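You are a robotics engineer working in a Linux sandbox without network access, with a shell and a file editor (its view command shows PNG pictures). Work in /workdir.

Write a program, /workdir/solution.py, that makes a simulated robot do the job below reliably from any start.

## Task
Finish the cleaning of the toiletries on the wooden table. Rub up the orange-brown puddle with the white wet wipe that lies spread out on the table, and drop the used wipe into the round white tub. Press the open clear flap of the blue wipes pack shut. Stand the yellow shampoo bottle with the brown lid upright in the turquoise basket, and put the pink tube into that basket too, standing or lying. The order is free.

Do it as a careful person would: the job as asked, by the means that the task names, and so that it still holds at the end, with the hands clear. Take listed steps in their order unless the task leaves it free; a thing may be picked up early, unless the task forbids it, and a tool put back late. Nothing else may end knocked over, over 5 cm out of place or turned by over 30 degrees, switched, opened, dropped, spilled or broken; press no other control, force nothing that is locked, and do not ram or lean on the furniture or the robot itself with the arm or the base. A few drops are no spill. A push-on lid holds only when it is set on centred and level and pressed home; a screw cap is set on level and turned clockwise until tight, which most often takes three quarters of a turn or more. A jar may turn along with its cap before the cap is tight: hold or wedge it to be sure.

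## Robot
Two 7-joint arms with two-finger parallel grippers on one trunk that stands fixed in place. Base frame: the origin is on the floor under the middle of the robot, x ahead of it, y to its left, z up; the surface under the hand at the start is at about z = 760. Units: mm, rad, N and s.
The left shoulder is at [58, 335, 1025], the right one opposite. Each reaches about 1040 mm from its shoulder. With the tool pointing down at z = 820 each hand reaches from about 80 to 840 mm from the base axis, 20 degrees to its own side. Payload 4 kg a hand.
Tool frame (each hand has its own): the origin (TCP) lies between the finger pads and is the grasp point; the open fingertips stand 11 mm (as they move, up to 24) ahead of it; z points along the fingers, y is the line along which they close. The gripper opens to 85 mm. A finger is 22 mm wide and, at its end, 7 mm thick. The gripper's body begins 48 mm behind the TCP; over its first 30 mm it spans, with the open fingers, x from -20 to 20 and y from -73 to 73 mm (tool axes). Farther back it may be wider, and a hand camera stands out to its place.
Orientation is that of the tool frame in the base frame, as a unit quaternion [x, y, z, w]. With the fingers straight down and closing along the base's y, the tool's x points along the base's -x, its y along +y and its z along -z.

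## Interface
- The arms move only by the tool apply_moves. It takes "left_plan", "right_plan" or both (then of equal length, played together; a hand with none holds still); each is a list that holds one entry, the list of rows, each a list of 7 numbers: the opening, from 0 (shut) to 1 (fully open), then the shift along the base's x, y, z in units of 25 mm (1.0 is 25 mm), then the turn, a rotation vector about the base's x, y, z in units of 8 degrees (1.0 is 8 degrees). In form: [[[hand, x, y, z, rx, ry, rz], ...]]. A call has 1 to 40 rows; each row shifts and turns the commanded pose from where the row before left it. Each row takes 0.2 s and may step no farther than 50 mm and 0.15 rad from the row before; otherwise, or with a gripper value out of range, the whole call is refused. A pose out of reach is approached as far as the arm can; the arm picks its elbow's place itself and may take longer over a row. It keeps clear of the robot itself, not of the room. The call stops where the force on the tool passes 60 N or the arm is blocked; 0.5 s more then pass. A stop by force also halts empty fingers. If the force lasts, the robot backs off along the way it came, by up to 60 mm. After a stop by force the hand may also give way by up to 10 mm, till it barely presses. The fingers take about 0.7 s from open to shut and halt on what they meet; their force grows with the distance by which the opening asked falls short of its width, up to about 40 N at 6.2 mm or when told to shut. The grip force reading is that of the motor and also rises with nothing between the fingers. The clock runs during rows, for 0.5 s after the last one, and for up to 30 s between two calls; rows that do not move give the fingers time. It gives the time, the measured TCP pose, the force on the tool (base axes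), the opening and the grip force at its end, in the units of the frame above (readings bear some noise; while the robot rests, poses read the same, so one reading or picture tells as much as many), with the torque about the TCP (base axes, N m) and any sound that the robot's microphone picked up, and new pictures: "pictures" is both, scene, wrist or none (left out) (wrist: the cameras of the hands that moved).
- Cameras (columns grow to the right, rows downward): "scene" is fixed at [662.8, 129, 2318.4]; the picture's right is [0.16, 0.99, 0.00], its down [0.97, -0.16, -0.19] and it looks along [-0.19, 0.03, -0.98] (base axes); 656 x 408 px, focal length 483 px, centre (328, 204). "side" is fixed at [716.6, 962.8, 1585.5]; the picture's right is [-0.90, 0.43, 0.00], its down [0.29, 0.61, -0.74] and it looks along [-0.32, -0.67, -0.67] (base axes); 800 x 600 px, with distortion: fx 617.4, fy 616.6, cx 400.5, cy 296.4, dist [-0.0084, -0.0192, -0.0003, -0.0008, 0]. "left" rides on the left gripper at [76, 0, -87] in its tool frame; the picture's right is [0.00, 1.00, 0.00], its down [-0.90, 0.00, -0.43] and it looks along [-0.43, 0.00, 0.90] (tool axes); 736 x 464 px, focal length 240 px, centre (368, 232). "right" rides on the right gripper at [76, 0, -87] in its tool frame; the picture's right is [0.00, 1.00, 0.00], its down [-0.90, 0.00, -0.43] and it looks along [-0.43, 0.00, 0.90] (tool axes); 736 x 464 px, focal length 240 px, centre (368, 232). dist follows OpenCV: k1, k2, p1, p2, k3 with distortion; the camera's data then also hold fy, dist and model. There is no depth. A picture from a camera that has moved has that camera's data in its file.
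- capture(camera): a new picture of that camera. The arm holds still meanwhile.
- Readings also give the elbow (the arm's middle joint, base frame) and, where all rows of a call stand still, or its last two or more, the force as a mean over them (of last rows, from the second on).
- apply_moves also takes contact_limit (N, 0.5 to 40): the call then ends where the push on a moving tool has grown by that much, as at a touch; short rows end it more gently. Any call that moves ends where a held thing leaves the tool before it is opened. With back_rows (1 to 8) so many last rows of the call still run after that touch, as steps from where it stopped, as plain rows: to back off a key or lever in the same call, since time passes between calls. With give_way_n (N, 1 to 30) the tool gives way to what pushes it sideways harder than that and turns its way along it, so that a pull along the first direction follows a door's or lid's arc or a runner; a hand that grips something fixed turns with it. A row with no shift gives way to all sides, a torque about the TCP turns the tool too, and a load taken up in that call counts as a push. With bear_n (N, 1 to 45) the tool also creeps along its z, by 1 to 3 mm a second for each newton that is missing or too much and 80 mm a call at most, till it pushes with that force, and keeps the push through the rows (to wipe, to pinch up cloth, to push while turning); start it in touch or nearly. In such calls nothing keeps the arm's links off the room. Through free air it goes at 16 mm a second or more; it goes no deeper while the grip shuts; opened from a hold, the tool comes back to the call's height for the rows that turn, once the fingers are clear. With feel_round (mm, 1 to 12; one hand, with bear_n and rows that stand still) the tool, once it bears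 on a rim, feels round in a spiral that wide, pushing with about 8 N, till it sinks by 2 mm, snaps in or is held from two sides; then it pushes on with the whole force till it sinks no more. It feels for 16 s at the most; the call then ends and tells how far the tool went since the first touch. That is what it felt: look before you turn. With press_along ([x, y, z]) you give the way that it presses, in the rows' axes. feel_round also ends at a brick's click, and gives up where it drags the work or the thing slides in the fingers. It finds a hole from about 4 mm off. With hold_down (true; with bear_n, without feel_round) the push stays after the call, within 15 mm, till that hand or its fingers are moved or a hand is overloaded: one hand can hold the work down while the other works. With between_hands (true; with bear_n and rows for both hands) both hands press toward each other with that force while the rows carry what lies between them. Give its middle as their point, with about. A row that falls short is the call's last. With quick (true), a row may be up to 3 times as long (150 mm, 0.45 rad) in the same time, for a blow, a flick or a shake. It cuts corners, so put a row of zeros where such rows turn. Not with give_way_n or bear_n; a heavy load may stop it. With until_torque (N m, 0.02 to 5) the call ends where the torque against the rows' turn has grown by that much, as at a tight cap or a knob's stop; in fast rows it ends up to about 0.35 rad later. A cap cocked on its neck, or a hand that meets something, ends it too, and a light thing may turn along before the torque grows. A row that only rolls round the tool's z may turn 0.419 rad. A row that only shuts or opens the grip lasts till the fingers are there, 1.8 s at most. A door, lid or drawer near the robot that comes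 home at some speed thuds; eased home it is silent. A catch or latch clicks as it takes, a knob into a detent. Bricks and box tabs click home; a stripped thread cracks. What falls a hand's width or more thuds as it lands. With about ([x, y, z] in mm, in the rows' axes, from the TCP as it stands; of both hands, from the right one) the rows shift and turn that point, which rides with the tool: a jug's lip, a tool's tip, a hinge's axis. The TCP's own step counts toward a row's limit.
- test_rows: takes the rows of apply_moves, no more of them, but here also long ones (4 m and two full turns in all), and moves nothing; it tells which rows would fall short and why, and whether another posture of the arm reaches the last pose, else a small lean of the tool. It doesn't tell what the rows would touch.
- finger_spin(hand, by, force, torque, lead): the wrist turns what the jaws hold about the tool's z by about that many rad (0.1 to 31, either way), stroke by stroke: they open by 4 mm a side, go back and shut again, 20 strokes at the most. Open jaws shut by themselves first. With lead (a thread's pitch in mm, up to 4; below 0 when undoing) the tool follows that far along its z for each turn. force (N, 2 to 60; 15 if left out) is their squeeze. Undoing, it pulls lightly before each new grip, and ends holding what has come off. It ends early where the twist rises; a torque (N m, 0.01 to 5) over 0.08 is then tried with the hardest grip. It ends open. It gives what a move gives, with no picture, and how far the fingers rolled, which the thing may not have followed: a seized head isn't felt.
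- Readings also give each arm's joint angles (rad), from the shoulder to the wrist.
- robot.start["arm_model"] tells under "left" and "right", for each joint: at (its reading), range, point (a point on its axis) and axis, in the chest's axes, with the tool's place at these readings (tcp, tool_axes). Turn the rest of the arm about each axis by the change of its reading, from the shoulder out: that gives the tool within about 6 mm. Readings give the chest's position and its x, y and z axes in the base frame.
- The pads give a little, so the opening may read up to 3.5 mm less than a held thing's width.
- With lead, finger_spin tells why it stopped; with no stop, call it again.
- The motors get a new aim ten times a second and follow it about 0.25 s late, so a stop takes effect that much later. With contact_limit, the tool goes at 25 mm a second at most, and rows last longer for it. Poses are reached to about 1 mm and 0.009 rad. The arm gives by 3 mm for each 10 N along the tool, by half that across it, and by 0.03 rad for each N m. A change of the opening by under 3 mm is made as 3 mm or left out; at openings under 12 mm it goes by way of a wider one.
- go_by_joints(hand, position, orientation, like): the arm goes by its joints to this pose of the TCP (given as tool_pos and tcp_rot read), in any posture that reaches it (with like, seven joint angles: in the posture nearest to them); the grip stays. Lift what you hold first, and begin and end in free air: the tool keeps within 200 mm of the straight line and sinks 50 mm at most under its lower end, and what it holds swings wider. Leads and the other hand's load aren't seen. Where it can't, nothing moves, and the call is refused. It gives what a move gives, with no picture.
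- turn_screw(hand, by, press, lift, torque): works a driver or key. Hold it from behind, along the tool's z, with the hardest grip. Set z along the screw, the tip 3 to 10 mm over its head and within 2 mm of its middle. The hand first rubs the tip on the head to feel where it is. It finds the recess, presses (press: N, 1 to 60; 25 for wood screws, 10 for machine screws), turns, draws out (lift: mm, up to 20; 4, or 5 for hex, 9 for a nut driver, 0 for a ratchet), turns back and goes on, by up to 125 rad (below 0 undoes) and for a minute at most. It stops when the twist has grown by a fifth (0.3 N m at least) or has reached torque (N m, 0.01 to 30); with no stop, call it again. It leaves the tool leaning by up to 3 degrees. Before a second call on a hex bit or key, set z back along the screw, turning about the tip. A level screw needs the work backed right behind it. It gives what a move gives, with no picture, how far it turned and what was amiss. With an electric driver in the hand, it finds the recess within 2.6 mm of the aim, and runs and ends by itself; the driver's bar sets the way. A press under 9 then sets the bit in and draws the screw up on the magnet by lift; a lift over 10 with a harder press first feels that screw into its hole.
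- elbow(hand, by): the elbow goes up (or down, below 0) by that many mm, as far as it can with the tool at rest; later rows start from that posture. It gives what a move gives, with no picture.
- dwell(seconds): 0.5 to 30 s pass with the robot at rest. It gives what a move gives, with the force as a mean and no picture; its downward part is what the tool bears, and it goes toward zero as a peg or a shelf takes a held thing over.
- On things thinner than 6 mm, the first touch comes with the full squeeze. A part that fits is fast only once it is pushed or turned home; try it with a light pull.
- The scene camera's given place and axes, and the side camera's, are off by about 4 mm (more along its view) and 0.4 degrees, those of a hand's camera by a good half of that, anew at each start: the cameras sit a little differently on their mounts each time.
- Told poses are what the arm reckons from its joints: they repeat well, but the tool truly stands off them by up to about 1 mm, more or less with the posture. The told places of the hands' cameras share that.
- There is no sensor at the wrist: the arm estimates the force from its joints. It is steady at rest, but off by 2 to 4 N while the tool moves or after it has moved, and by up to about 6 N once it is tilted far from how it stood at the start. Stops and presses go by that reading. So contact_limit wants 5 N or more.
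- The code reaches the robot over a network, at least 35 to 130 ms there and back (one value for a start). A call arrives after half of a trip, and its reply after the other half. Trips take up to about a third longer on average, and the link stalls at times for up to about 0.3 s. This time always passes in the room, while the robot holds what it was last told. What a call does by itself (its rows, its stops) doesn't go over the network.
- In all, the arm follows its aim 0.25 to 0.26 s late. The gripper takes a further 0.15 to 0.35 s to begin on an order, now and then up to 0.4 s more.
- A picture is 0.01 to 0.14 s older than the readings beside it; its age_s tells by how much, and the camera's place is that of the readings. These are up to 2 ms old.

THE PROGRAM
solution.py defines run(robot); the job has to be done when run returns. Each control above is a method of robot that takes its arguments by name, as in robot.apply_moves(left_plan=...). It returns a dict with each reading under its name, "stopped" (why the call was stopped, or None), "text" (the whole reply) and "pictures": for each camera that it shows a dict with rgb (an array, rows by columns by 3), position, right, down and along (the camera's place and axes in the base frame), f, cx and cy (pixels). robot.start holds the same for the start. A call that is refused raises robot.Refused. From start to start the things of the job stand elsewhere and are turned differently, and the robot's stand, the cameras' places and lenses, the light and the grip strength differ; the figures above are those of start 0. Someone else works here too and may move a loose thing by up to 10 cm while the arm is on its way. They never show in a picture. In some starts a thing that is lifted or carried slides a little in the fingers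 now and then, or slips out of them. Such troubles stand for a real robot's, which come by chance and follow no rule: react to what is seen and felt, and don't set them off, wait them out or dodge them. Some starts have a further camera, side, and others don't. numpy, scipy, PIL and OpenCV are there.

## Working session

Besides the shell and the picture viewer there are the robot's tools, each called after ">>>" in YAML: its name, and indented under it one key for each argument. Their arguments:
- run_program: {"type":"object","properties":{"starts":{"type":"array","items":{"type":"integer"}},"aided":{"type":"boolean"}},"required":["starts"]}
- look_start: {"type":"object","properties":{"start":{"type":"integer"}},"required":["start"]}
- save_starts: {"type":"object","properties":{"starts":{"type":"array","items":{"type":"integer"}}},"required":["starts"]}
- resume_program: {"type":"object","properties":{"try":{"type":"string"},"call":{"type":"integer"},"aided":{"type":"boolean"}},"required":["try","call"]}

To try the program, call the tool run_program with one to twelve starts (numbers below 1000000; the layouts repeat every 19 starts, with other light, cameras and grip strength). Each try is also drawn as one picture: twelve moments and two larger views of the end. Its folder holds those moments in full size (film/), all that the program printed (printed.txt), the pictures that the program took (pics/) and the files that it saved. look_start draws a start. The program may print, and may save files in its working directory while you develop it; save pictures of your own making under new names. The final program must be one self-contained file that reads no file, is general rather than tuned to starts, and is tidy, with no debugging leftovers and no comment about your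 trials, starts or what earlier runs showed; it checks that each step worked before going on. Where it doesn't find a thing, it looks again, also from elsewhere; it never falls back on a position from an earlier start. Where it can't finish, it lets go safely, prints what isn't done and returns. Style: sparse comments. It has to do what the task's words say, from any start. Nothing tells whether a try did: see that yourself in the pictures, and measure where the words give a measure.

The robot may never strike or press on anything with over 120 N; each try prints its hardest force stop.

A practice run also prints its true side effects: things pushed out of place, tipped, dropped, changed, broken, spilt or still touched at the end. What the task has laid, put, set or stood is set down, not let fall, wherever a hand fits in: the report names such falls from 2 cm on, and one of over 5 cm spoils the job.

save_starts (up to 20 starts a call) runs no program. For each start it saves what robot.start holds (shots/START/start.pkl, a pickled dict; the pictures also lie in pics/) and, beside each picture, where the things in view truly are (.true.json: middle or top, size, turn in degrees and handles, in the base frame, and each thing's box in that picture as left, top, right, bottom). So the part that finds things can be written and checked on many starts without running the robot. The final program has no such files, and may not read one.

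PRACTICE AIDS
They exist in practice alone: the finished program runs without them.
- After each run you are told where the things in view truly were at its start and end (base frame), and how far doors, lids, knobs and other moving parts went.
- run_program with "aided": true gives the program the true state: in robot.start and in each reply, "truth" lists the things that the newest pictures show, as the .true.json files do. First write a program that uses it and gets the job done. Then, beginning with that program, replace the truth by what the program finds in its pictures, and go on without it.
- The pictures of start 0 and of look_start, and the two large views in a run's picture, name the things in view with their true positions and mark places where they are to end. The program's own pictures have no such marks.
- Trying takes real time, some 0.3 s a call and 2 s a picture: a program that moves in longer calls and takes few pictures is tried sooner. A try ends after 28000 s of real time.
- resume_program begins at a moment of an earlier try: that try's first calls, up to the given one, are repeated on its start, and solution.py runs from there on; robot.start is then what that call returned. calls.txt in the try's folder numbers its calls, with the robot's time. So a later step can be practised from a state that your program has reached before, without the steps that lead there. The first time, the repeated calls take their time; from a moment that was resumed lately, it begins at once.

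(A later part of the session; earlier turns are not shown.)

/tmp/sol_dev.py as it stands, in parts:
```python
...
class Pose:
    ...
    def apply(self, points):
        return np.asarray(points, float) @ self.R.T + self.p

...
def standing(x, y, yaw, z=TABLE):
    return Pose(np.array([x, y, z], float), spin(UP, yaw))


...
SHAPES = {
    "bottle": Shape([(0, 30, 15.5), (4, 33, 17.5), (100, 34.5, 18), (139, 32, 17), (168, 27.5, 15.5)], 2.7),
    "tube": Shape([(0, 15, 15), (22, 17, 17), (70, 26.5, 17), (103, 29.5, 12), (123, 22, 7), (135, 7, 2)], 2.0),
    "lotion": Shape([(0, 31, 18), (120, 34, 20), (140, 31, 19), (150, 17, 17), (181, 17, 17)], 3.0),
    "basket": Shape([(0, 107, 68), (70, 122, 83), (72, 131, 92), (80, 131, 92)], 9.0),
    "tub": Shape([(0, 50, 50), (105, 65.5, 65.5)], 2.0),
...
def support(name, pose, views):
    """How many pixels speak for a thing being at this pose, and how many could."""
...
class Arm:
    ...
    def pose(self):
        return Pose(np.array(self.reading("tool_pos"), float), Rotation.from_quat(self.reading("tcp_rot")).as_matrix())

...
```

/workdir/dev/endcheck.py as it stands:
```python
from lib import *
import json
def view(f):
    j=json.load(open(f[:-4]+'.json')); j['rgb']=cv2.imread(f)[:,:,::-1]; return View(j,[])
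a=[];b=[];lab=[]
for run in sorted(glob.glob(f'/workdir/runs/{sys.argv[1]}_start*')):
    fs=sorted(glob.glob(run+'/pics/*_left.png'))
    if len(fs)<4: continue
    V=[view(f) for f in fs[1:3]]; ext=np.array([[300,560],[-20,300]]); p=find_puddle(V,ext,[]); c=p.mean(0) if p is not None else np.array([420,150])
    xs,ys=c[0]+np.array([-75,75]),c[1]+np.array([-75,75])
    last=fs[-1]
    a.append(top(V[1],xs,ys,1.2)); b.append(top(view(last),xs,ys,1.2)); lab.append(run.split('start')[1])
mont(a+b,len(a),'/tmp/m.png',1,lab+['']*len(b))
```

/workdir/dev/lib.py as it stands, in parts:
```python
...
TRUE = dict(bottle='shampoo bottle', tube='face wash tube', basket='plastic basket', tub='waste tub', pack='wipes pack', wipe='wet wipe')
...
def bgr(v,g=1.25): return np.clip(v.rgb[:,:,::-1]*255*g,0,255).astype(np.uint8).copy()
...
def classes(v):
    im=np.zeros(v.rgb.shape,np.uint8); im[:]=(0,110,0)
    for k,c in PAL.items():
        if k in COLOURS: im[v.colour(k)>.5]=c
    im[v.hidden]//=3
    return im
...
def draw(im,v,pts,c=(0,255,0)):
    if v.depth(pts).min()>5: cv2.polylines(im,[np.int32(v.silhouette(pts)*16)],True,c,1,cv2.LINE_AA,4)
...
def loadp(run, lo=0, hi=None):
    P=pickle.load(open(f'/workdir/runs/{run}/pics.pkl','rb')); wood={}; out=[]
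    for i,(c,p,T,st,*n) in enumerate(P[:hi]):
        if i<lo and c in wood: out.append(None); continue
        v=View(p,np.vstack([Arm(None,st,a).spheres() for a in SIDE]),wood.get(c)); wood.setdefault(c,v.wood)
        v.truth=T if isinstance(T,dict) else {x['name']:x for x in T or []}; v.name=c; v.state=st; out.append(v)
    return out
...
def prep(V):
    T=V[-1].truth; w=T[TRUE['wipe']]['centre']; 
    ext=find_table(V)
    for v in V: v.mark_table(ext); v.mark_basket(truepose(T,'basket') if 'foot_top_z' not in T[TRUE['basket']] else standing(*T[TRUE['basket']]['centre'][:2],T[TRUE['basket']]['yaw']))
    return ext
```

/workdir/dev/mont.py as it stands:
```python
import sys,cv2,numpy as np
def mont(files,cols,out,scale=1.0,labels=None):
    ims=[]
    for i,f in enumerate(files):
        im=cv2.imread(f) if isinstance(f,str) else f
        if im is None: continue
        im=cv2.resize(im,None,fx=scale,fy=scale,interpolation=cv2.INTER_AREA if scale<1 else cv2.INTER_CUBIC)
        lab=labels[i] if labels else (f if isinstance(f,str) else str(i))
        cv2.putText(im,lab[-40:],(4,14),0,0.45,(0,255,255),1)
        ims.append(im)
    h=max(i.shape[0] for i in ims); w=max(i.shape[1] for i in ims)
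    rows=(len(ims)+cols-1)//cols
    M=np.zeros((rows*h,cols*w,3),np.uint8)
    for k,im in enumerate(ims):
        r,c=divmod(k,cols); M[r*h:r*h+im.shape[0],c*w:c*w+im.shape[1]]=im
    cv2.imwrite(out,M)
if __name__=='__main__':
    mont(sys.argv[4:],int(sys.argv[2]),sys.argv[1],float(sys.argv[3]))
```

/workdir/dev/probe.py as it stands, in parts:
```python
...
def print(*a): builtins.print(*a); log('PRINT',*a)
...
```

>>> run_program:
  starts: [89,92,93,94,95,96,97,98,99]
  aided: true

```text
start 89: the program ran to its end; ended at 289 s after 148 calls; force stops 0; side effects: none; picture: runs/019_start89/film.png
truly, at the start (base frame, mm): wet wipe middle [371.0, -125.0, 761.0], its own corners [[451.0, -59.0, 760.0], [273.0, -89.0, 760.0], [280.0, -126.0, 761.0], [457.0, -96.0, 761.0]], 66% lying open; waste tub middle [465.0, 361.0, 813.0], turned -33.0 degrees; wipes pack flap middle [434.0, -396.0, 823.0], turned to 120.0 degrees (shut 0.0, open 176.0); shampoo bottle middle [611.0, -120.0, 833.0], turned 57.0 degrees; basket top [639.0, 65.0, 764.0], turned -169.0 degrees; face wash tube middle [854.0, 122.0, 833.0], turned -82.0 degrees; plastic basket middle [639.0, 65.0, 800.0], turned -169.0 degrees; wipes pack middle [427.0, -354.0, 778.0], turned -170.0 degrees; shampoo bottle lid middle [611.0, -120.0, 915.0], turned to -0.0 degrees (shut 0.0, open 150.0); body wash bottle lid middle [838.0, -348.0, 889.0], turned to -0.0 degrees (shut 0.0, open 150.0); bottle cap middle [840.0, -247.0, 932.0], turned -90.0 degrees; sun lotion tube middle [833.0, -454.0, 833.0], turned -98.0 degrees; body wash bottle middle [838.0, -348.0, 821.0], turned -89.0 degrees
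truly, at the end (base frame, mm): wet wipe middle [469.0, 358.0, 770.0], its own corners [[492.0, 394.0, 783.0], [444.0, 394.0, 765.0], [457.0, 381.0, 765.0], [482.0, 378.0, 764.0]], 15% lying open; waste tub middle [465.0, 361.0, 813.0], turned -33.0 degrees; wipes pack flap middle [427.0, -353.0, 797.0], turned to -0.0 degrees (shut 0.0, open 176.0); shampoo bottle middle [611.0, 58.0, 836.0], turned 63.0 degrees; basket top [639.0, 65.0, 764.0], turned -169.0 degrees; face wash tube middle [692.0, 75.0, 836.0], turned -8.0 degrees; plastic basket middle [639.0, 65.0, 800.0], turned -169.0 degrees; wipes pack middle [427.0, -354.0, 778.0], turned -170.0 degrees; shampoo bottle lid middle [611.0, 58.0, 918.0], turned to -0.0 degrees (shut 0.0, open 150.0); sponge middle [550.0, 570.0, 776.0]; bottle cap middle [840.0, -247.0, 932.0], turned -90.0 degrees; body wash bottle lid middle [838.0, -348.0, 889.0], turned to -0.0 degrees (shut 0.0, open 150.0); bottle cap middle [854.0, -159.0, 920.0], turned -88.0 degrees; tall lotion bottle middle [840.0, -247.0, 846.0], turned -90.0 degrees
truly, parts that move: wipes pack flap turns from 0 (shut) to 176 (open) degrees: 120 at the start, -0 to 120 on the way, -0 at the end; shampoo bottle lid turns from 0 (shut) to 150 (open) degrees: -0 at the start, -0 to -0 on the way, -0 at the end; body wash bottle lid turns from 0 (shut) to 150 (open) degrees: -0 at the start, -0 to -0 on the way, -0 at the end

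start 92: the program ran to its end; ended at 266 s after 149 calls; force stops 0; side effects: none; picture: runs/019_start92/film.png
truly, at the start (base frame, mm): wet wipe middle [371.0, -75.0, 761.0], its own corners [[451.0, -9.0, 760.0], [273.0, -39.0, 760.0], [280.0, -76.0, 761.0], [457.0, -46.0, 761.0]], 66% lying open; waste tub middle [260.0, 443.0, 813.0], turned 90.0 degrees; wipes pack flap middle [434.0, -346.0, 823.0], turned to 120.0 degrees (shut 0.0, open 176.0); shampoo bottle middle [576.0, -112.0, 833.0], turned -164.0 degrees; basket top [608.0, 364.0, 764.0], turned -112.0 degrees; face wash tube middle [854.0, 172.0, 833.0], turned -82.0 degrees; plastic basket middle [608.0, 364.0, 800.0], turned -112.0 degrees; shampoo bottle lid middle [576.0, -112.0, 915.0], turned to -0.0 degrees (shut 0.0, open 150.0); wipes pack middle [427.0, -304.0, 778.0], turned -170.0 degrees
truly, at the end (base frame, mm): wet wipe middle [254.0, 442.0, 779.0], its own corners [[235.0, 465.0, 799.0], [219.0, 437.0, 764.0], [238.0, 439.0, 771.0], [238.0, 486.0, 766.0]], 21% lying open; waste tub middle [260.0, 443.0, 813.0], turned 90.0 degrees; wipes pack flap middle [427.0, -303.0, 797.0], turned to -0.0 degrees (shut 0.0, open 176.0); shampoo bottle middle [625.0, 416.0, 836.0], turned 165.0 degrees; basket top [608.0, 364.0, 764.0], turned -112.0 degrees; face wash tube middle [585.0, 320.0, 836.0], turned -71.0 degrees; plastic basket middle [608.0, 364.0, 800.0], turned -112.0 degrees; shampoo bottle lid middle [625.0, 416.0, 918.0], turned to -0.0 degrees (shut 0.0, open 150.0); wipes pack middle [427.0, -304.0, 778.0], turned -170.0 degrees; tube cap middle [585.0, 320.0, 774.0], turned -71.0 degrees; body wash bottle lid middle [838.0, -298.0,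 889.0], turned to -0.0 degrees (shut 0.0, open 150.0); bottle cap middle [840.0, -197.0, 932.0], turned -90.0 degrees; sponge middle [550.0, 620.0, 776.0]; sun lotion tube middle [833.0, -404.0, 833.0], turned -98.0 degrees
truly, parts that move: wipes pack flap turns from 0 (shut) to 176 (open) degrees: 120 at the start, -0 to 120 on the way, -0 at the end; shampoo bottle lid turns from 0 (shut) to 150 (open) degrees: -0 at the start, -0 to -0 on the way, -0 at the end; body wash bottle lid turns from 0 (shut) to 150 (open) degrees: -0 at the start, -0 to -0 on the way, -0 at the end; soap pump slides from 0 (shut) to 13 (open) mm: -0 at the start, -0 to -0 on the way, -0 at the end

start 93: the program ran to its end; ended at 263 s after 145 calls; force stops 0; side effects: none; picture: runs/019_start93/film.png
truly, at the start (base frame, mm): wet wipe middle [371.0, -25.0, 761.0], its own corners [[451.0, 41.0, 760.0], [273.0, 11.0, 760.0], [280.0, -26.0, 761.0], [457.0, 4.0, 761.0]], 66% lying open; waste tub middle [322.0, 283.0, 813.0], turned 89.0 degrees; wipes pack flap middle [434.0, -296.0, 823.0], turned to 120.0 degrees (shut 0.0, open 176.0); shampoo bottle middle [578.0, 103.0, 833.0], turned -91.0 degrees; basket top [637.0, 313.0, 764.0], turned 62.0 degrees; face wash tube middle [854.0, 222.0, 833.0], turned -82.0 degrees; plastic basket middle [637.0, 313.0, 800.0], turned 62.0 degrees; shampoo bottle lid middle [578.0, 103.0, 915.0], turned to -0.0 degrees (shut 0.0, open 150.0); wipes pack middle [427.0, -254.0, 778.0], turned -170.0 degrees
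truly, at the end (base frame, mm): wet wipe middle [326.0, 285.0, 771.0], its own corners [[291.0, 306.0, 766.0], [302.0, 270.0, 764.0], [314.0, 288.0, 765.0], [303.0, 322.0, 777.0]], 22% lying open; waste tub middle [322.0, 283.0, 813.0], turned 89.0 degrees; wipes pack flap middle [427.0, -253.0, 797.0], turned to -0.0 degrees (shut 0.0, open 176.0); shampoo bottle middle [650.0, 336.0, 836.0], turned -71.0 degrees; basket top [637.0, 313.0, 764.0], turned 62.0 degrees; face wash tube middle [611.0, 269.0, 836.0], turned -71.0 degrees; plastic basket middle [637.0, 313.0, 800.0], turned 62.0 degrees; shampoo bottle lid middle [650.0, 336.0, 918.0], turned to -0.0 degrees (shut 0.0, open 150.0); wipes pack middle [427.0, -254.0, 778.0], turned -170.0 degrees; tube cap middle [611.0, 269.0, 774.0], turned -71.0 degrees; body wash bottle lid middle [838.0, -248.0, 889.0], turned to -0.0 degrees (shut 0.0, open 150.0); bottle cap middle [840.0, -147.0, 932.0], turned -90.0 degrees; sun lotion tube middle [833.0, -354.0, 833.0], turned -98.0 degrees; bottle cap middle [852.0, 138.0, 924.0], turned -87.0 degrees
truly, parts that move: wipes pack flap turns from 0 (shut) to 176 (open) degrees: 120 at the start, -0 to 120 on the way, -0 at the end; shampoo bottle lid turns from 0 (shut) to 150 (open) degrees: -0 at the start, -0 to -0 on the way, -0 at the end; body wash bottle lid turns from 0 (shut) to 150 (open) degrees: -0 at the start, -0 to -0 on the way, -0 at the end; soap pump slides from 0 (shut) to 13 (open) mm: -0 at the start, -0 to -0 on the way, -0 at the end

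start 94: the program ran to its end; ended at 437 s after 210 calls; force stops 0; side effects: none; picture: runs/019_start94/film.png
truly, at the start (base frame, mm): wet wipe middle [371.0, -25.0, 761.0], its own corners [[451.0, 41.0, 760.0], [273.0, 11.0, 760.0], [280.0, -26.0, 761.0], [457.0, 4.0, 761.0]], 66% lying open; waste tub middle [343.0, 559.0, 813.0], turned -14.0 degrees; wipes pack flap middle [434.0, -296.0, 823.0], turned to 120.0 degrees (shut 0.0, open 176.0); shampoo bottle middle [519.0, -58.0, 833.0], turned -135.0 degrees; basket top [474.0, 332.0, 764.0], turned 4.0 degrees; face wash tube middle [854.0, 222.0, 833.0], turned -82.0 degrees; plastic basket middle [474.0, 332.0, 800.0], turned 4.0 degrees; shampoo bottle lid middle [519.0, -58.0, 915.0], turned to -0.0 degrees (shut 0.0, open 150.0); wipes pack middle [427.0, -254.0, 778.0], turned -170.0 degrees
truly, at the end (base frame, mm): wet wipe middle [351.0, 555.0, 771.0], its own corners [[331.0, 601.0, 764.0], [330.0, 572.0, 764.0], [312.0, 556.0, 772.0], [368.0, 588.0, 780.0]], 21% lying open; waste tub middle [343.0, 559.0, 813.0], turned -14.0 degrees; wipes pack flap middle [427.0, -253.0, 797.0], turned to -0.0 degrees (shut 0.0, open 176.0); shampoo bottle middle [448.0, 332.0, 836.0], turned -121.0 degrees; basket top [474.0, 332.0, 764.0], turned 4.0 degrees; face wash tube middle [528.0, 341.0, 836.0], turned -70.0 degrees; plastic basket middle [474.0, 332.0, 800.0], turned 4.0 degrees; shampoo bottle lid middle [448.0, 332.0, 918.0], turned to -0.0 degrees (shut 0.0, open 150.0); tube cap middle [528.0, 341.0, 774.0], turned -70.0 degrees; wipes pack middle [427.0, -254.0, 778.0], turned -170.0 degrees; body wash bottle lid middle [838.0, -248.0, 889.0], turned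 to -0.0 degrees (shut 0.0, open 150.0); bottle cap middle [840.0, -147.0, 932.0], turned -90.0 degrees; sun lotion tube middle [833.0, -354.0, 833.0], turned -98.0 degrees; bottle cap middle [852.0, 138.0, 924.0], turned -87.0 degrees
truly, parts that move: wipes pack flap turns from 0 (shut) to 176 (open) degrees: 120 at the start, -0 to 120 on the way, -0 at the end; shampoo bottle lid turns from 0 (shut) to 150 (open) degrees: -0 at the start, -0 to -0 on the way, -0 at the end; body wash bottle lid turns from 0 (shut) to 150 (open) degrees: -0 at the start, -0 to -0 on the way, -0 at the end
Looking again: the bottle was not found.
Looking again: the bottle was not found.
Looking again: the bottle was not found.

start 95: the program ran to its end; ended at 273 s after 151 calls; force stops 0; side effects: none; picture: runs/019_start95/film.png
truly, at the start (base frame, mm): wet wipe middle [371.0, 25.0, 761.0], its own corners [[451.0, 91.0, 760.0], [273.0, 61.0, 760.0], [280.0, 24.0, 761.0], [457.0, 54.0, 761.0]], 66% lying open; waste tub middle [305.0, 598.0, 813.0], turned 102.0 degrees; wipes pack flap middle [434.0, -246.0, 823.0], turned to 120.0 degrees (shut 0.0, open 176.0); shampoo bottle middle [636.0, -201.0, 833.0], turned -23.0 degrees; basket top [569.0, 480.0, 764.0], turned -22.0 degrees; face wash tube middle [854.0, 272.0, 833.0], turned -82.0 degrees; plastic basket middle [569.0, 480.0, 800.0], turned -22.0 degrees; shampoo bottle lid middle [636.0, -201.0, 915.0], turned to -0.0 degrees (shut 0.0, open 150.0); wipes pack middle [427.0, -204.0, 778.0], turned -170.0 degrees
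truly, at the end (base frame, mm): wet wipe middle [308.0, 593.0, 772.0], its own corners [[272.0, 620.0, 764.0], [282.0, 617.0, 765.0], [276.0, 591.0, 766.0], [345.0, 628.0, 784.0]], 19% lying open; waste tub middle [305.0, 598.0, 813.0], turned 102.0 degrees; wipes pack flap middle [427.0, -203.0, 797.0], turned to -0.0 degrees (shut 0.0, open 176.0); shampoo bottle middle [539.0, 494.0, 836.0], turned -44.0 degrees; basket top [569.0, 480.0, 764.0], turned -22.0 degrees; face wash tube middle [620.0, 465.0, 836.0], turned -55.0 degrees; plastic basket middle [569.0, 480.0, 800.0], turned -22.0 degrees; shampoo bottle lid middle [539.0, 494.0, 918.0], turned to -0.0 degrees (shut 0.0, open 150.0); wipes pack middle [427.0, -204.0, 778.0], turned -170.0 degrees; tube cap middle [620.0, 465.0, 774.0], turned -55.0 degrees; bottle cap middle [852.0, 188.0, 924.0], turned -87.0 degrees; body wash bottle lid middle [838.0, -198.0, 889.0], turned to -0.0 degrees (shut 0.0, open 150.0); sun lotion tube middle [833.0, -304.0, 833.0], turned -98.0 degrees
truly, parts that move: wipes pack flap turns from 0 (shut) to 176 (open) degrees: 120 at the start, -0 to 120 on the way, -0 at the end; shampoo bottle lid turns from 0 (shut) to 150 (open) degrees: -0 at the start, -0 to -0 on the way, -0 at the end; body wash bottle lid turns from 0 (shut) to 150 (open) degrees: -0 at the start, -0 to -0 on the way, -0 at the end

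start 96: the program ran to its end; ended at 266 s after 146 calls; force stops 0; side effects: none; picture: runs/019_start96/film.png
truly, at the start (base frame, mm): wet wipe middle [371.0, -25.0, 761.0], its own corners [[451.0, 41.0, 760.0], [273.0, 11.0, 760.0], [280.0, -26.0, 761.0], [457.0, 4.0, 761.0]], 66% lying open; waste tub middle [292.0, 428.0, 813.0], turned 172.0 degrees; wipes pack flap middle [434.0, -296.0, 823.0], turned to 120.0 degrees (shut 0.0, open 176.0); shampoo bottle middle [521.0, 105.0, 833.0], turned -2.0 degrees; basket top [598.0, 352.0, 764.0], turned 89.0 degrees; face wash tube middle [854.0, 222.0, 833.0], turned -82.0 degrees; plastic basket middle [598.0, 352.0, 800.0], turned 89.0 degrees; shampoo bottle lid middle [521.0, 105.0, 915.0], turned to -0.0 degrees (shut 0.0, open 150.0); wipes pack middle [427.0, -254.0, 778.0], turned -170.0 degrees; bottle cap middle [840.0, -147.0, 932.0], turned -90.0 degrees
truly, at the end (base frame, mm): wet wipe middle [296.0, 424.0, 771.0], its own corners [[278.0, 472.0, 764.0], [292.0, 444.0, 765.0], [282.0, 439.0, 764.0], [332.0, 454.0, 765.0]], 21% lying open; waste tub middle [292.0, 428.0, 813.0], turned 172.0 degrees; wipes pack flap middle [427.0, -253.0, 797.0], turned to -0.0 degrees (shut 0.0, open 176.0); shampoo bottle middle [596.0, 382.0, 836.0], turned -18.0 degrees; basket top [598.0, 352.0, 764.0], turned 89.0 degrees; face wash tube middle [597.0, 296.0, 836.0], turned -83.0 degrees; plastic basket middle [598.0, 352.0, 800.0], turned 89.0 degrees; shampoo bottle lid middle [596.0, 382.0, 918.0], turned to -0.0 degrees (shut 0.0, open 150.0); wipes pack middle [427.0, -254.0, 778.0], turned -170.0 degrees; tube cap middle [597.0, 296.0, 774.0], turned -83.0 degrees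; body wash bottle lid middle [838.0, -248.0, 889.0], turned to -0.0 degrees (shut 0.0, open 150.0); bottle cap middle [840.0, -147.0, 932.0], turned -90.0 degrees; sun lotion tube middle [833.0, -354.0, 833.0], turned -98.0 degrees; bottle cap middle [852.0, 138.0, 924.0], turned -87.0 degrees
truly, parts that move: wipes pack flap turns from 0 (shut) to 176 (open) degrees: 120 at the start, -0 to 120 on the way, -0 at the end; shampoo bottle lid turns from 0 (shut) to 150 (open) degrees: -0 at the start, -0 to -0 on the way, -0 at the end; body wash bottle lid turns from 0 (shut) to 150 (open) degrees: -0 at the start, -0 to -0 on the way, -0 at the end

start 97: the program ran to its end; ended at 258 s after 148 calls; force stops 0; side effects: none; picture: runs/019_start97/film.png
truly, at the start (base frame, mm): wet wipe middle [371.0, 25.0, 761.0], its own corners [[451.0, 91.0, 760.0], [273.0, 61.0, 760.0], [280.0, 24.0, 761.0], [457.0, 54.0, 761.0]], 66% lying open; waste tub middle [325.0, 514.0, 813.0], turned -178.0 degrees; wipes pack flap middle [434.0, -246.0, 823.0], turned to 120.0 degrees (shut 0.0, open 176.0); shampoo bottle middle [701.0, 119.0, 833.0], turned 84.0 degrees; basket top [699.0, 406.0, 764.0], turned -103.0 degrees; face wash tube middle [854.0, 272.0, 833.0], turned -82.0 degrees; plastic basket middle [699.0, 406.0, 800.0], turned -103.0 degrees; wipes pack middle [427.0, -204.0, 778.0], turned -170.0 degrees; shampoo bottle lid middle [701.0, 119.0, 915.0], turned to -0.0 degrees (shut 0.0, open 150.0); bottle cap middle [840.0, -97.0, 932.0], turned -90.0 degrees
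truly, at the end (base frame, mm): wet wipe middle [331.0, 511.0, 773.0], its own corners [[335.0, 548.0, 764.0], [311.0, 534.0, 764.0], [305.0, 519.0, 764.0], [373.0, 518.0, 783.0]], 19% lying open; waste tub middle [325.0, 514.0, 813.0], turned -178.0 degrees; wipes pack flap middle [427.0, -203.0, 797.0], turned to -0.0 degrees (shut 0.0, open 176.0); shampoo bottle middle [712.0, 460.0, 836.0], turned 153.0 degrees; basket top [699.0, 406.0, 764.0], turned -103.0 degrees; face wash tube middle [686.0, 361.0, 836.0], turned -70.0 degrees; plastic basket middle [699.0, 406.0, 800.0], turned -103.0 degrees; shampoo bottle lid middle [712.0, 460.0, 918.0], turned to -0.0 degrees (shut 0.0, open 150.0); wipes pack middle [427.0, -204.0, 778.0], turned -170.0 degrees; tube cap middle [686.0, 361.0, 774.0], turned -70.0 degrees; bottle cap middle [852.0, 188.0, 924.0], turned -87.0 degrees; body wash bottle lid middle [838.0, -198.0, 889.0], turned to -0.0 degrees (shut 0.0, open 150.0); sun lotion tube middle [833.0, -304.0, 833.0], turned -98.0 degrees
truly, parts that move: wipes pack flap turns from 0 (shut) to 176 (open) degrees: 120 at the start, -0 to 120 on the way, -0 at the end; shampoo bottle lid turns from 0 (shut) to 150 (open) degrees: -0 at the start, -0 to -0 on the way, -0 at the end; body wash bottle lid turns from 0 (shut) to 150 (open) degrees: -0 at the start, -0 to -0 on the way, -0 at the end

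start 98: the program ran to its end; ended at 355 s after 178 calls; force stops 0; side effects: none; picture: runs/019_start98/film.png
truly, at the start (base frame, mm): wet wipe middle [371.0, -75.0, 761.0], its own corners [[451.0, -9.0, 760.0], [273.0, -39.0, 760.0], [280.0, -76.0, 761.0], [457.0, -46.0, 761.0]], 66% lying open; waste tub middle [477.0, 482.0, 813.0], turned -162.0 degrees; wipes pack flap middle [434.0, -346.0, 823.0], turned to 120.0 degrees (shut 0.0, open 176.0); shampoo bottle middle [704.0, -226.0, 833.0], turned -9.0 degrees; basket top [625.0, 188.0, 764.0], turned 63.0 degrees; face wash tube middle [854.0, 172.0, 833.0], turned -82.0 degrees; plastic basket middle [625.0, 188.0, 800.0], turned 63.0 degrees; shampoo bottle lid middle [704.0, -226.0, 915.0], turned to -0.0 degrees (shut 0.0, open 150.0); wipes pack middle [427.0, -304.0, 778.0], turned -170.0 degrees; bottle cap middle [840.0, -197.0, 932.0], turned -90.0 degrees; body wash bottle lid middle [838.0, -298.0, 889.0], turned to -0.0 degrees (shut 0.0, open 150.0); bottle cap middle [854.0, -109.0, 920.0], turned -88.0 degrees
truly, at the end (base frame, mm): wet wipe middle [480.0, 479.0, 775.0], its own corners [[481.0, 524.0, 764.0], [461.0, 519.0, 764.0], [462.0, 490.0, 764.0], [514.0, 472.0, 768.0]], 16% lying open; waste tub middle [477.0, 482.0, 813.0], turned -162.0 degrees; wipes pack flap middle [427.0, -303.0, 797.0], turned to -0.0 degrees (shut 0.0, open 176.0); shampoo bottle middle [649.0, 241.0, 836.0], turned -34.0 degrees; basket top [625.0, 188.0, 764.0], turned 63.0 degrees; face wash tube middle [605.0, 147.0, 836.0], turned -99.0 degrees; plastic basket middle [625.0, 188.0, 800.0], turned 63.0 degrees; shampoo bottle lid middle [649.0, 241.0, 918.0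], turned to -0.0 degrees (shut 0.0, open 150.0); wipes pack middle [427.0, -304.0, 778.0], turned -170.0 degrees; tube cap middle [605.0, 147.0, 774.0], turned -99.0 degrees; body wash bottle lid middle [838.0, -298.0, 889.0], turned to -0.0 degrees (shut 0.0, open 150.0); bottle cap middle [840.0, -197.0, 932.0], turned -90.0 degrees; sponge middle [550.0, 620.0, 776.0]; sun lotion tube middle [833.0, -404.0, 833.0], turned -98.0 degrees
truly, parts that move: wipes pack flap turns from 0 (shut) to 176 (open) degrees: 120 at the start, -0 to 120 on the way, -0 at the end; shampoo bottle lid turns from 0 (shut) to 150 (open) degrees: -0 at the start, -0 to -0 on the way, -0 at the end; body wash bottle lid turns from 0 (shut) to 150 (open) degrees: -0 at the start, -0 to -0 on the way, -0 at the end; soap pump slides from 0 (shut) to 13 (open) mm: -0 at the start, -0 to -0 on the way, -0 at the end
Looking again: the bottle has been moved.

start 99: the program ran to its end; ended at 432 s after 214 calls; force stops 0; side effects: none; picture: runs/019_start99/film.png
truly, at the start (base frame, mm): wet wipe middle [371.0, -75.0, 761.0], its own corners [[451.0, -9.0, 760.0], [273.0, -39.0, 760.0], [280.0, -76.0, 761.0], [457.0, -46.0, 761.0]], 66% lying open; waste tub middle [285.0, 510.0, 813.0], turned 106.0 degrees; wipes pack flap middle [434.0, -346.0, 823.0], turned to 120.0 degrees (shut 0.0, open 176.0); shampoo bottle middle [586.0, -8.0, 833.0], turned 3.0 degrees; basket top [649.0, 352.0, 764.0], turned 44.0 degrees; face wash tube middle [854.0, 172.0, 833.0], turned -82.0 degrees; plastic basket middle [649.0, 352.0, 800.0], turned 44.0 degrees; shampoo bottle lid middle [586.0, -8.0, 915.0], turned to -0.0 degrees (shut 0.0, open 150.0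); wipes pack middle [427.0, -304.0, 778.0], turned -170.0 degrees
truly, at the end (base frame, mm): wet wipe middle [371.0, -75.0, 761.0], its own corners [[451.0, -9.0, 760.0], [273.0, -39.0, 760.0], [280.0, -76.0, 761.0], [457.0, -46.0, 761.0]], 66% lying open; waste tub middle [285.0, 510.0, 813.0], turned 106.0 degrees; wipes pack flap middle [427.0, -303.0, 797.0], turned to -0.0 degrees (shut 0.0, open 176.0); shampoo bottle middle [629.0, 334.0, 836.0], turned 33.0 degrees; basket top [649.0, 352.0, 764.0], turned 44.0 degrees; face wash tube middle [696.0, 390.0, 836.0], turned 22.0 degrees; plastic basket middle [649.0, 352.0, 800.0], turned 44.0 degrees; shampoo bottle lid middle [629.0, 334.0, 918.0], turned to -0.0 degrees (shut 0.0, open 150.0); wipes pack middle [427.0, -304.0, 778.0], turned -170.0 degrees; tube cap middle [696.0, 390.0, 774.0], turned 22.0 degrees; body wash bottle lid middle [838.0, -298.0, 889.0], turned to -0.0 degrees (shut 0.0, open 150.0); bottle cap middle [840.0, -197.0, 932.0], turned -90.0 degrees; sponge middle [550.0, 620.0, 776.0]; sun lotion tube middle [833.0, -404.0, 833.0], turned -98.0 degrees
truly, parts that move: wipes pack flap turns from 0 (shut) to 176 (open) degrees: 120 at the start, -0 to 120 on the way, -0 at the end; shampoo bottle lid turns from 0 (shut) to 150 (open) degrees: -0 at the start, -0 to -0 on the way, -0 at the end; body wash bottle lid turns from 0 (shut) to 150 (open) degrees: -0 at the start, -0 to -0 on the way, -0 at the end; soap pump slides from 0 (shut) to 13 (open) mm: -0 at the start, -0 to -0 on the way, -0 at the end
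Looking again: no room for the hand.
Looking again: the tub was not found.
Looking again: the tub was not found.
Looking again: the tub was not found.
Looking again: the tub was not found.
Looking again: the tub was not found.
Not done: dropping the wipe into the tub.
Not done: rubbing up the puddle.
```

```bash
cd /workdir; for s in 99 94 98; do echo == $s; grep -E "SEE (tub |bottle)|PRINT|WIPE|PUDDLE|PLAN" runs/019_start$s/log.txt | cut -c1-170; done
```

```text
== 99
  SEE tub [884.0, 851.0, 760.0] yaw -43 tilt 0 q0.48 | true ([285.0, 510.0, 813.0], 106.0, 0) pic 5
  SEE bottle [586.0, -12.0, 833.0] yaw 3 tilt 0 q0.86 | true ([586.0, -8.0, 833.0], 3.0, 0) pic 5
  WIPE (array([373., -71., 760.]), 16497) ([371.0, -75.0, 761.0], None, None)
  PUDDLE (array([405.,  99., 760.]), 4014)
PLAN tube left cost 0.75 h 96 w 26 az -64 tilt 68 cam 0.92 dt 4.3
  SEE tub [886.0, 847.0, 760.0] yaw -44 tilt 0 q0.47 | true ([285.0, 510.0, 813.0], 106.0, 0) pic 22
  SEE bottle [586.0, -13.0, 833.0] yaw 4 tilt 0 q0.88 | true ([586.0, -8.0, 833.0], 3.0, 0) pic 22
  WIPE (array([372., -71., 760.]), 16551) ([371.0, -75.0, 761.0], None, None)
  PUDDLE (array([405., 100., 760.]), 3906)
PLAN bottle left cost 0.21 h 115 w 35 az 4 tilt 53 cam 0.79 dt 1.7
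  SEE bottle [584.0, -8.0, 833.0] yaw 0 tilt 0 q0.75 | true ([586.0, -8.0, 833.0], 3.0, 0) pic 25
  SEE tub [887.0, 845.0, 760.0] yaw -31 tilt 0 q0.45 | true ([285.0, 510.0, 813.0], 106.0, 0) pic 36
  SEE bottle [631.0, 335.0, 837.0] yaw 34 tilt 0 q0.73 | true ([629.0, 334.0, 836.0], 33.0, 0) pic 36
  WIPE (array([373., -71., 760.]), 16569) ([371.0, -75.0, 761.0], None, None)
  PUDDLE (array([405.,  99., 760.]), 3897)
  SEE tub [885.0, 849.0, 760.0] yaw -43 tilt 0 q0.47 | true ([285.0, 510.0, 813.0], 106.0, 0) pic 44
  SEE bottle [631.0, 335.0, 837.0] yaw 33 tilt 0 q0.74 | true ([629.0, 334.0, 836.0], 33.0, 0) pic 44
  WIPE (array([373., -71., 760.]), 16497) ([371.0, -75.0, 761.0], None, None)
  PUDDLE (array([404., 100., 760.]), 3933)
PRINT Looking again: no room for the hand.
  SEE tub [878.0, -302.0, 760.0] yaw -16 tilt 0 q0.09 | true ([285.0, 510.0, 813.0], 106.0, 0) pic 53
  SEE bottle [630.0, 335.0, 837.0] yaw 32 tilt 0 q0.67 | true ([629.0, 334.0, 836.0], 33.0, 0) pic 53
  WIPE (array([373., -71., 760.]), 16596) ([371.0, -75.0, 761.0], None, None)
  PUDDLE (array([403., 100., 760.]), 3960)
PRINT Looking again: the tub was not found.
  SEE tub [877.0, -301.0, 760.0] yaw -16 tilt 0 q0.09 | true ([285.0, 510.0, 813.0], 106.0, 0) pic 62
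  SEE bottle [630.0, 335.0, 837.0] yaw 32 tilt 0 q0.67 | true ([629.0, 334.0, 836.0], 33.0, 0) pic 62
  WIPE (array([372., -71., 760.]), 16632) ([371.0, -75.0, 761.0], None, None)
  PUDDLE (array([403., 100., 760.]), 4050)
PRINT Looking again: the tub was not found.
  SEE tub [877.0, -301.0, 760.0] yaw -28 tilt 0 q0.08 | true ([285.0, 510.0, 813.0], 106.0, 0) pic 71
  SEE bottle [630.0, 335.0, 837.0] yaw 33 tilt 0 q0.66 | true ([629.0, 334.0, 836.0], 33.0, 0) pic 71
  WIPE (array([372., -71., 760.]), 16668) ([371.0, -75.0, 761.0], None, None)
  PUDDLE (array([403., 101., 760.]), 3987)
PRINT Looking again: the tub was not found.
  SEE tub [877.0, -302.0, 760.0] yaw -16 tilt 0 q0.09 | true ([285.0, 510.0, 813.0], 106.0, 0) pic 80
  SEE bottle [630.0, 335.0, 837.0] yaw 32 tilt 0 q0.66 | true ([629.0, 334.0, 836.0], 33.0, 0) pic 80
  WIPE (array([373., -70., 760.]), 16632) ([371.0, -75.0, 761.0], None, None)
  PUDDLE (array([403., 100., 760.]), 4041)
PRINT Looking again: the tub was not found.
  SEE tub [877.0, -302.0, 760.0] yaw -16 tilt 0 q0.08 | true ([285.0, 510.0, 813.0], 106.0, 0) pic 89
  SEE bottle [631.0, 335.0, 837.0] yaw 32 tilt 0 q0.65 | true ([629.0, 334.0, 836.0], 33.0, 0) pic 89
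  WIPE (array([373., -71., 760.]), 16533) ([371.0, -75.0, 761.0], None, None)
  PUDDLE (array([403., 100., 760.]), 4014)
PRINT Looking again: the tub was not found.
  SEE tub [878.0, -303.0, 760.0] yaw -16 tilt 0 q0.08 | true ([285.0, 510.0, 813.0], 106.0, 0) pic 98
  SEE bottle [631.0, 335.0, 837.0] yaw 33 tilt 0 q0.66 | true ([629.0, 334.0, 836.0], 33.0, 0) pic 98
  WIPE (array([373., -71., 760.]), 16641) ([371.0, -75.0, 761.0], None, None)
  PUDDLE (array([404., 100., 760.]), 4005)
PRINT Not done: dropping the wipe into the tub.
PRINT Not done: rubbing up the puddle.
== 94
  SEE tub [343.0, 562.0, 760.0] yaw 11 tilt 0 q0.85 | true ([343.0, 559.0, 813.0], -14.0, 0) pic 5
  SEE bottle [518.0, -58.0, 833.0] yaw 47 tilt 0 q0.81 | true ([519.0, -58.0, 833.0], -135.0, 0) pic 5
  WIPE (array([369., -18., 760.]), 16236) ([371.0, -25.0, 761.0], None, None)
  PUDDLE (array([400., 150., 760.]), 3789)
PLAN tube left cost 0.94 h 96 w 26 az -57 tilt 53 cam 0.79 dt 3.7
  SEE tub [343.0, 562.0, 760.0] yaw 10 tilt 0 q0.83 | true ([343.0, 559.0, 813.0], -14.0, 0) pic 19
  SEE bottle [518.0, -58.0, 833.0] yaw 47 tilt 0 q0.81 | true ([519.0, -58.0, 833.0], -135.0, 0) pic 19
  WIPE (array([369., -18., 760.]), 16173) ([371.0, -25.0, 761.0], None, None)
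  PUDDLE (array([401., 150., 760.]), 3897)
PLAN bottle left cost 0.29 h 115 w 35 az 47 tilt 53 cam 0.79 dt 2.0
  SEE bottle [516.0, -56.0, 833.0] yaw 47 tilt 0 q0.70 | true ([519.0, -58.0, 833.0], -135.0, 0) pic 22
  SEE tub [342.0, 562.0, 760.0] yaw 10 tilt 0 q0.83 | true ([343.0, 559.0, 813.0], -14.0, 0) pic 33
  SEE bottle [841.0, -364.0, 833.0] yaw 132 tilt 0 q-0.16 | true ([448.0, 332.0, 836.0], -121.0, 0) pic 33
  WIPE (array([369., -18., 760.]), 16407) ([371.0, -25.0, 761.0], None, None)
  PUDDLE (array([401., 151., 760.]), 3933)
PRINT Looking again: the bottle was not found.
  SEE tub [342.0, 563.0, 760.0] yaw 8 tilt 0 q0.85 | true ([343.0, 559.0, 813.0], -14.0, 0) pic 42
  SEE bottle [446.0, 330.0, 837.0] yaw 53 tilt 0 q0.81 | true ([448.0, 332.0, 836.0], -121.0, 0) pic 42
  WIPE (array([370., -19., 760.]), 16443) ([371.0, -25.0, 761.0], None, None)
  PUDDLE (array([401., 151., 760.]), 3852)
  SEE tub [342.0, 562.0, 760.0] yaw 9 tilt 0 q0.83 | true ([343.0, 559.0, 813.0], -14.0, 0) pic 50
  SEE bottle [822.0, -358.0, 856.0] yaw 159 tilt 17 q-0.11 | true ([448.0, 332.0, 836.0], -121.0, 0) pic 50
  WIPE (array([368., -18., 760.]), 16353) ([371.0, -25.0, 761.0], None, None)
  PUDDLE (array([401., 150., 760.]), 3807)
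PRINT Looking again: the bottle was not found.
  SEE tub [342.0, 563.0, 760.0] yaw 8 tilt 0 q0.86 | true ([343.0, 559.0, 813.0], -14.0, 0) pic 59
  SEE bottle [447.0, 331.0, 837.0] yaw 55 tilt 0 q0.82 | true ([448.0, 332.0, 836.0], -121.0, 0) pic 59
  WIPE (array([370., -19., 760.]), 16452) ([371.0, -25.0, 761.0], None, None)
  PUDDLE (array([401., 151., 760.]), 3852)
  WIPE (array([369., -19., 760.]), 16479) ([371.0, -25.0, 761.0], None, None)
  SEE tub [345.0, 560.0, 760.0] yaw 5 tilt 0 q0.93 | true ([343.0, 559.0, 813.0], -14.0, 0) pic 68
  SEE tub [343.0, 562.0, 760.0] yaw 11 tilt 0 q0.76 | true ([343.0, 559.0, 813.0], -14.0, 0) pic 73
  SEE bottle [424.0, 520.0, 833.0] yaw 110 tilt 0 q-0.01 | true ([448.0, 332.0, 836.0], -121.0, 0) pic 73
  WIPE None ([351.0, 555.0, 771.0], None, None)
PRINT Looking again: the bottle was not found.
  SEE tub [342.0, 562.0, 760.0] yaw 21 tilt 0 q0.80 | true ([343.0, 559.0, 813.0], -14.0, 0) pic 82
  SEE bottle [447.0, 330.0, 837.0] yaw 55 tilt 0 q0.81 | true ([448.0, 332.0, 836.0], -121.0, 0) pic 82
  WIPE None ([351.0, 555.0, 771.0], None, None)
== 98
  SEE tub [481.0, 482.0, 760.0] yaw 10 tilt 0 q0.95 | true ([477.0, 482.0, 813.0], -162.0, 0) pic 5
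  SEE bottle [703.0, -224.0, 833.0] yaw 47 tilt 0 q0.75 | true ([704.0, -226.0, 833.0], -9.0, 0) pic 5
  WIPE (array([372., -70., 760.]), 16785) ([371.0, -75.0, 761.0], None, None)
  PUDDLE (array([405., 104., 760.]), 4023)
PLAN tube left cost 0.79 h 96 w 26 az -63 tilt 60 cam 0.87 dt 5.7
  SEE tub [481.0, 483.0, 760.0] yaw 10 tilt 0 q0.95 | true ([477.0, 482.0, 813.0], -162.0, 0) pic 19
  SEE bottle [703.0, -223.0, 833.0] yaw 42 tilt 0 q0.76 | true ([704.0, -226.0, 833.0], -9.0, 0) pic 19
  WIPE (array([372., -70., 760.]), 16803) ([371.0, -75.0, 761.0], None, None)
  PUDDLE (array([405., 102., 760.]), 4086)
PLAN bottle right cost 0.35 h 127 w 35 az 42 tilt 53 cam 0.79 dt 10.1
  SEE bottle [707.0, -225.0, 833.0] yaw 168 tilt 0 q0.79 | true ([704.0, -226.0, 833.0], -9.0, 0) pic 22
PRINT Looking again: the bottle has been moved.
  SEE tub [480.0, 482.0, 760.0] yaw 1 tilt 0 q0.95 | true ([477.0, 482.0, 813.0], -162.0, 0) pic 31
  SEE bottle [706.0, -227.0, 833.0] yaw 171 tilt 0 q0.84 | true ([704.0, -226.0, 833.0], -9.0, 0) pic 31
  WIPE (array([372., -70., 760.]), 16776) ([371.0, -75.0, 761.0], None, None)
  PUDDLE (array([404., 103., 760.]), 3942)
PLAN bottle left cost 0.22 h 115 w 35 az -9 tilt 53 cam 0.79 dt 2.3
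  SEE bottle [706.0, -227.0, 833.0] yaw 172 tilt 0 q0.83 | true ([704.0, -226.0, 833.0], -9.0, 0) pic 34
  SEE tub [481.0, 483.0, 760.0] yaw 10 tilt 0 q0.95 | true ([477.0, 482.0, 813.0], -162.0, 0) pic 45
  SEE bottle [653.0, 241.0, 837.0] yaw 153 tilt 0 q0.61 | true ([649.0, 241.0, 836.0], -34.0, 0) pic 45
  WIPE (array([372., -70., 760.]), 16839) ([371.0, -75.0, 761.0], None, None)
  PUDDLE (array([405., 103., 760.]), 4104)
  SEE tub [481.0, 483.0, 760.0] yaw 10 tilt 0 q0.95 | true ([477.0, 482.0, 813.0], -162.0, 0) pic 53
  SEE bottle [653.0, 242.0, 837.0] yaw 152 tilt 0 q0.59 | true ([649.0, 241.0, 836.0], -34.0, 0) pic 53
  WIPE (array([372., -70., 760.]), 16776) ([371.0, -75.0, 761.0], None, None)
  PUDDLE (array([405., 104., 760.]), 4032)
  WIPE (array([370., -70., 760.]), 16308) ([371.0, -75.0, 761.0], None, None)
  SEE tub [479.0, 477.0, 760.0] yaw 12 tilt 0 q0.94 | true ([477.0, 482.0, 813.0], -162.0, 0) pic 62
  SEE tub [481.0, 483.0, 760.0] yaw 23 tilt 0 q0.86 | true ([477.0, 482.0, 813.0], -162.0, 0) pic 67
  SEE bottle [653.0, 241.0, 837.0] yaw 150 tilt 0 q0.64 | true ([649.0, 241.0, 836.0], -34.0, 0) pic 67
  WIPE None ([480.0, 479.0, 775.0], None, None)
```

```bash
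cd /workdir && python dev/endcheck.py 019
```

```text
(no output)
```

View /tmp/m.png

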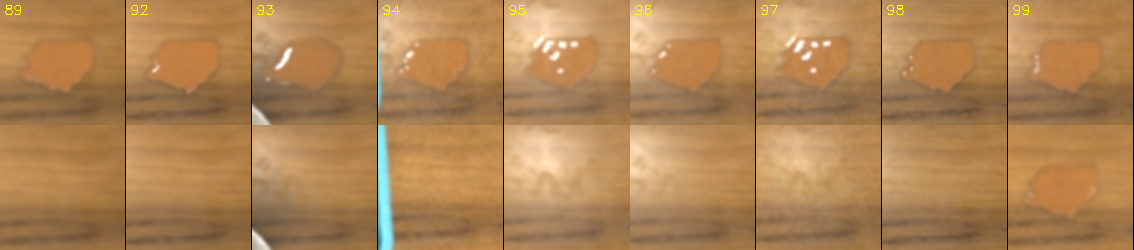

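```bash
cd /workdir/dev && cat > t32.py <<'E'
from lib import *
run,lo,hi,name=sys.argv[1],int(sys.argv[2]),int(sys.argv[3]),sys.argv[4]
V=loadp(run,lo,hi)[lo:]
T=V[-1].truth; ext=prep(V)
t=T[TRUE[name]]; pose=standing(*t['centre'][:2],t['yaw'],760 if name=='tub' else t['centre'][2]-73)
a=[]
for v in V:
    im=bgr(v); draw(im,v,pose.apply(SHAPES[name].hull)); c=classes(v); draw(c,v,pose.apply(SHAPES[name].hull),(0,0,255))
    a.append(np.vstack([cv2.resize(im,(480,304)),cv2.resize(c,(480,304))])); print(v.name,support(name,pose,[v]).round())
n=5 if len(a)>5 else len(a)
if len(a)<=5: a=a[:1]+a[2:]
while len(a)%4: a.append(a[0]*0)
cv2.imwrite('/tmp/m.png',np.vstack([np.hstack(a[k:k+4]) for k in range(0,len(a),4)]))
E
python t32.py 019_start99 44 53 tub
```

```text
scene [291. 303.]
right [4. 6.]
left [0. 0.]
left [2533. 3225.]
left [0. 0.]
left [-107.  269.]
right [0. 0.]
right [ 485. 1125.]
right [-93. 840.]
```

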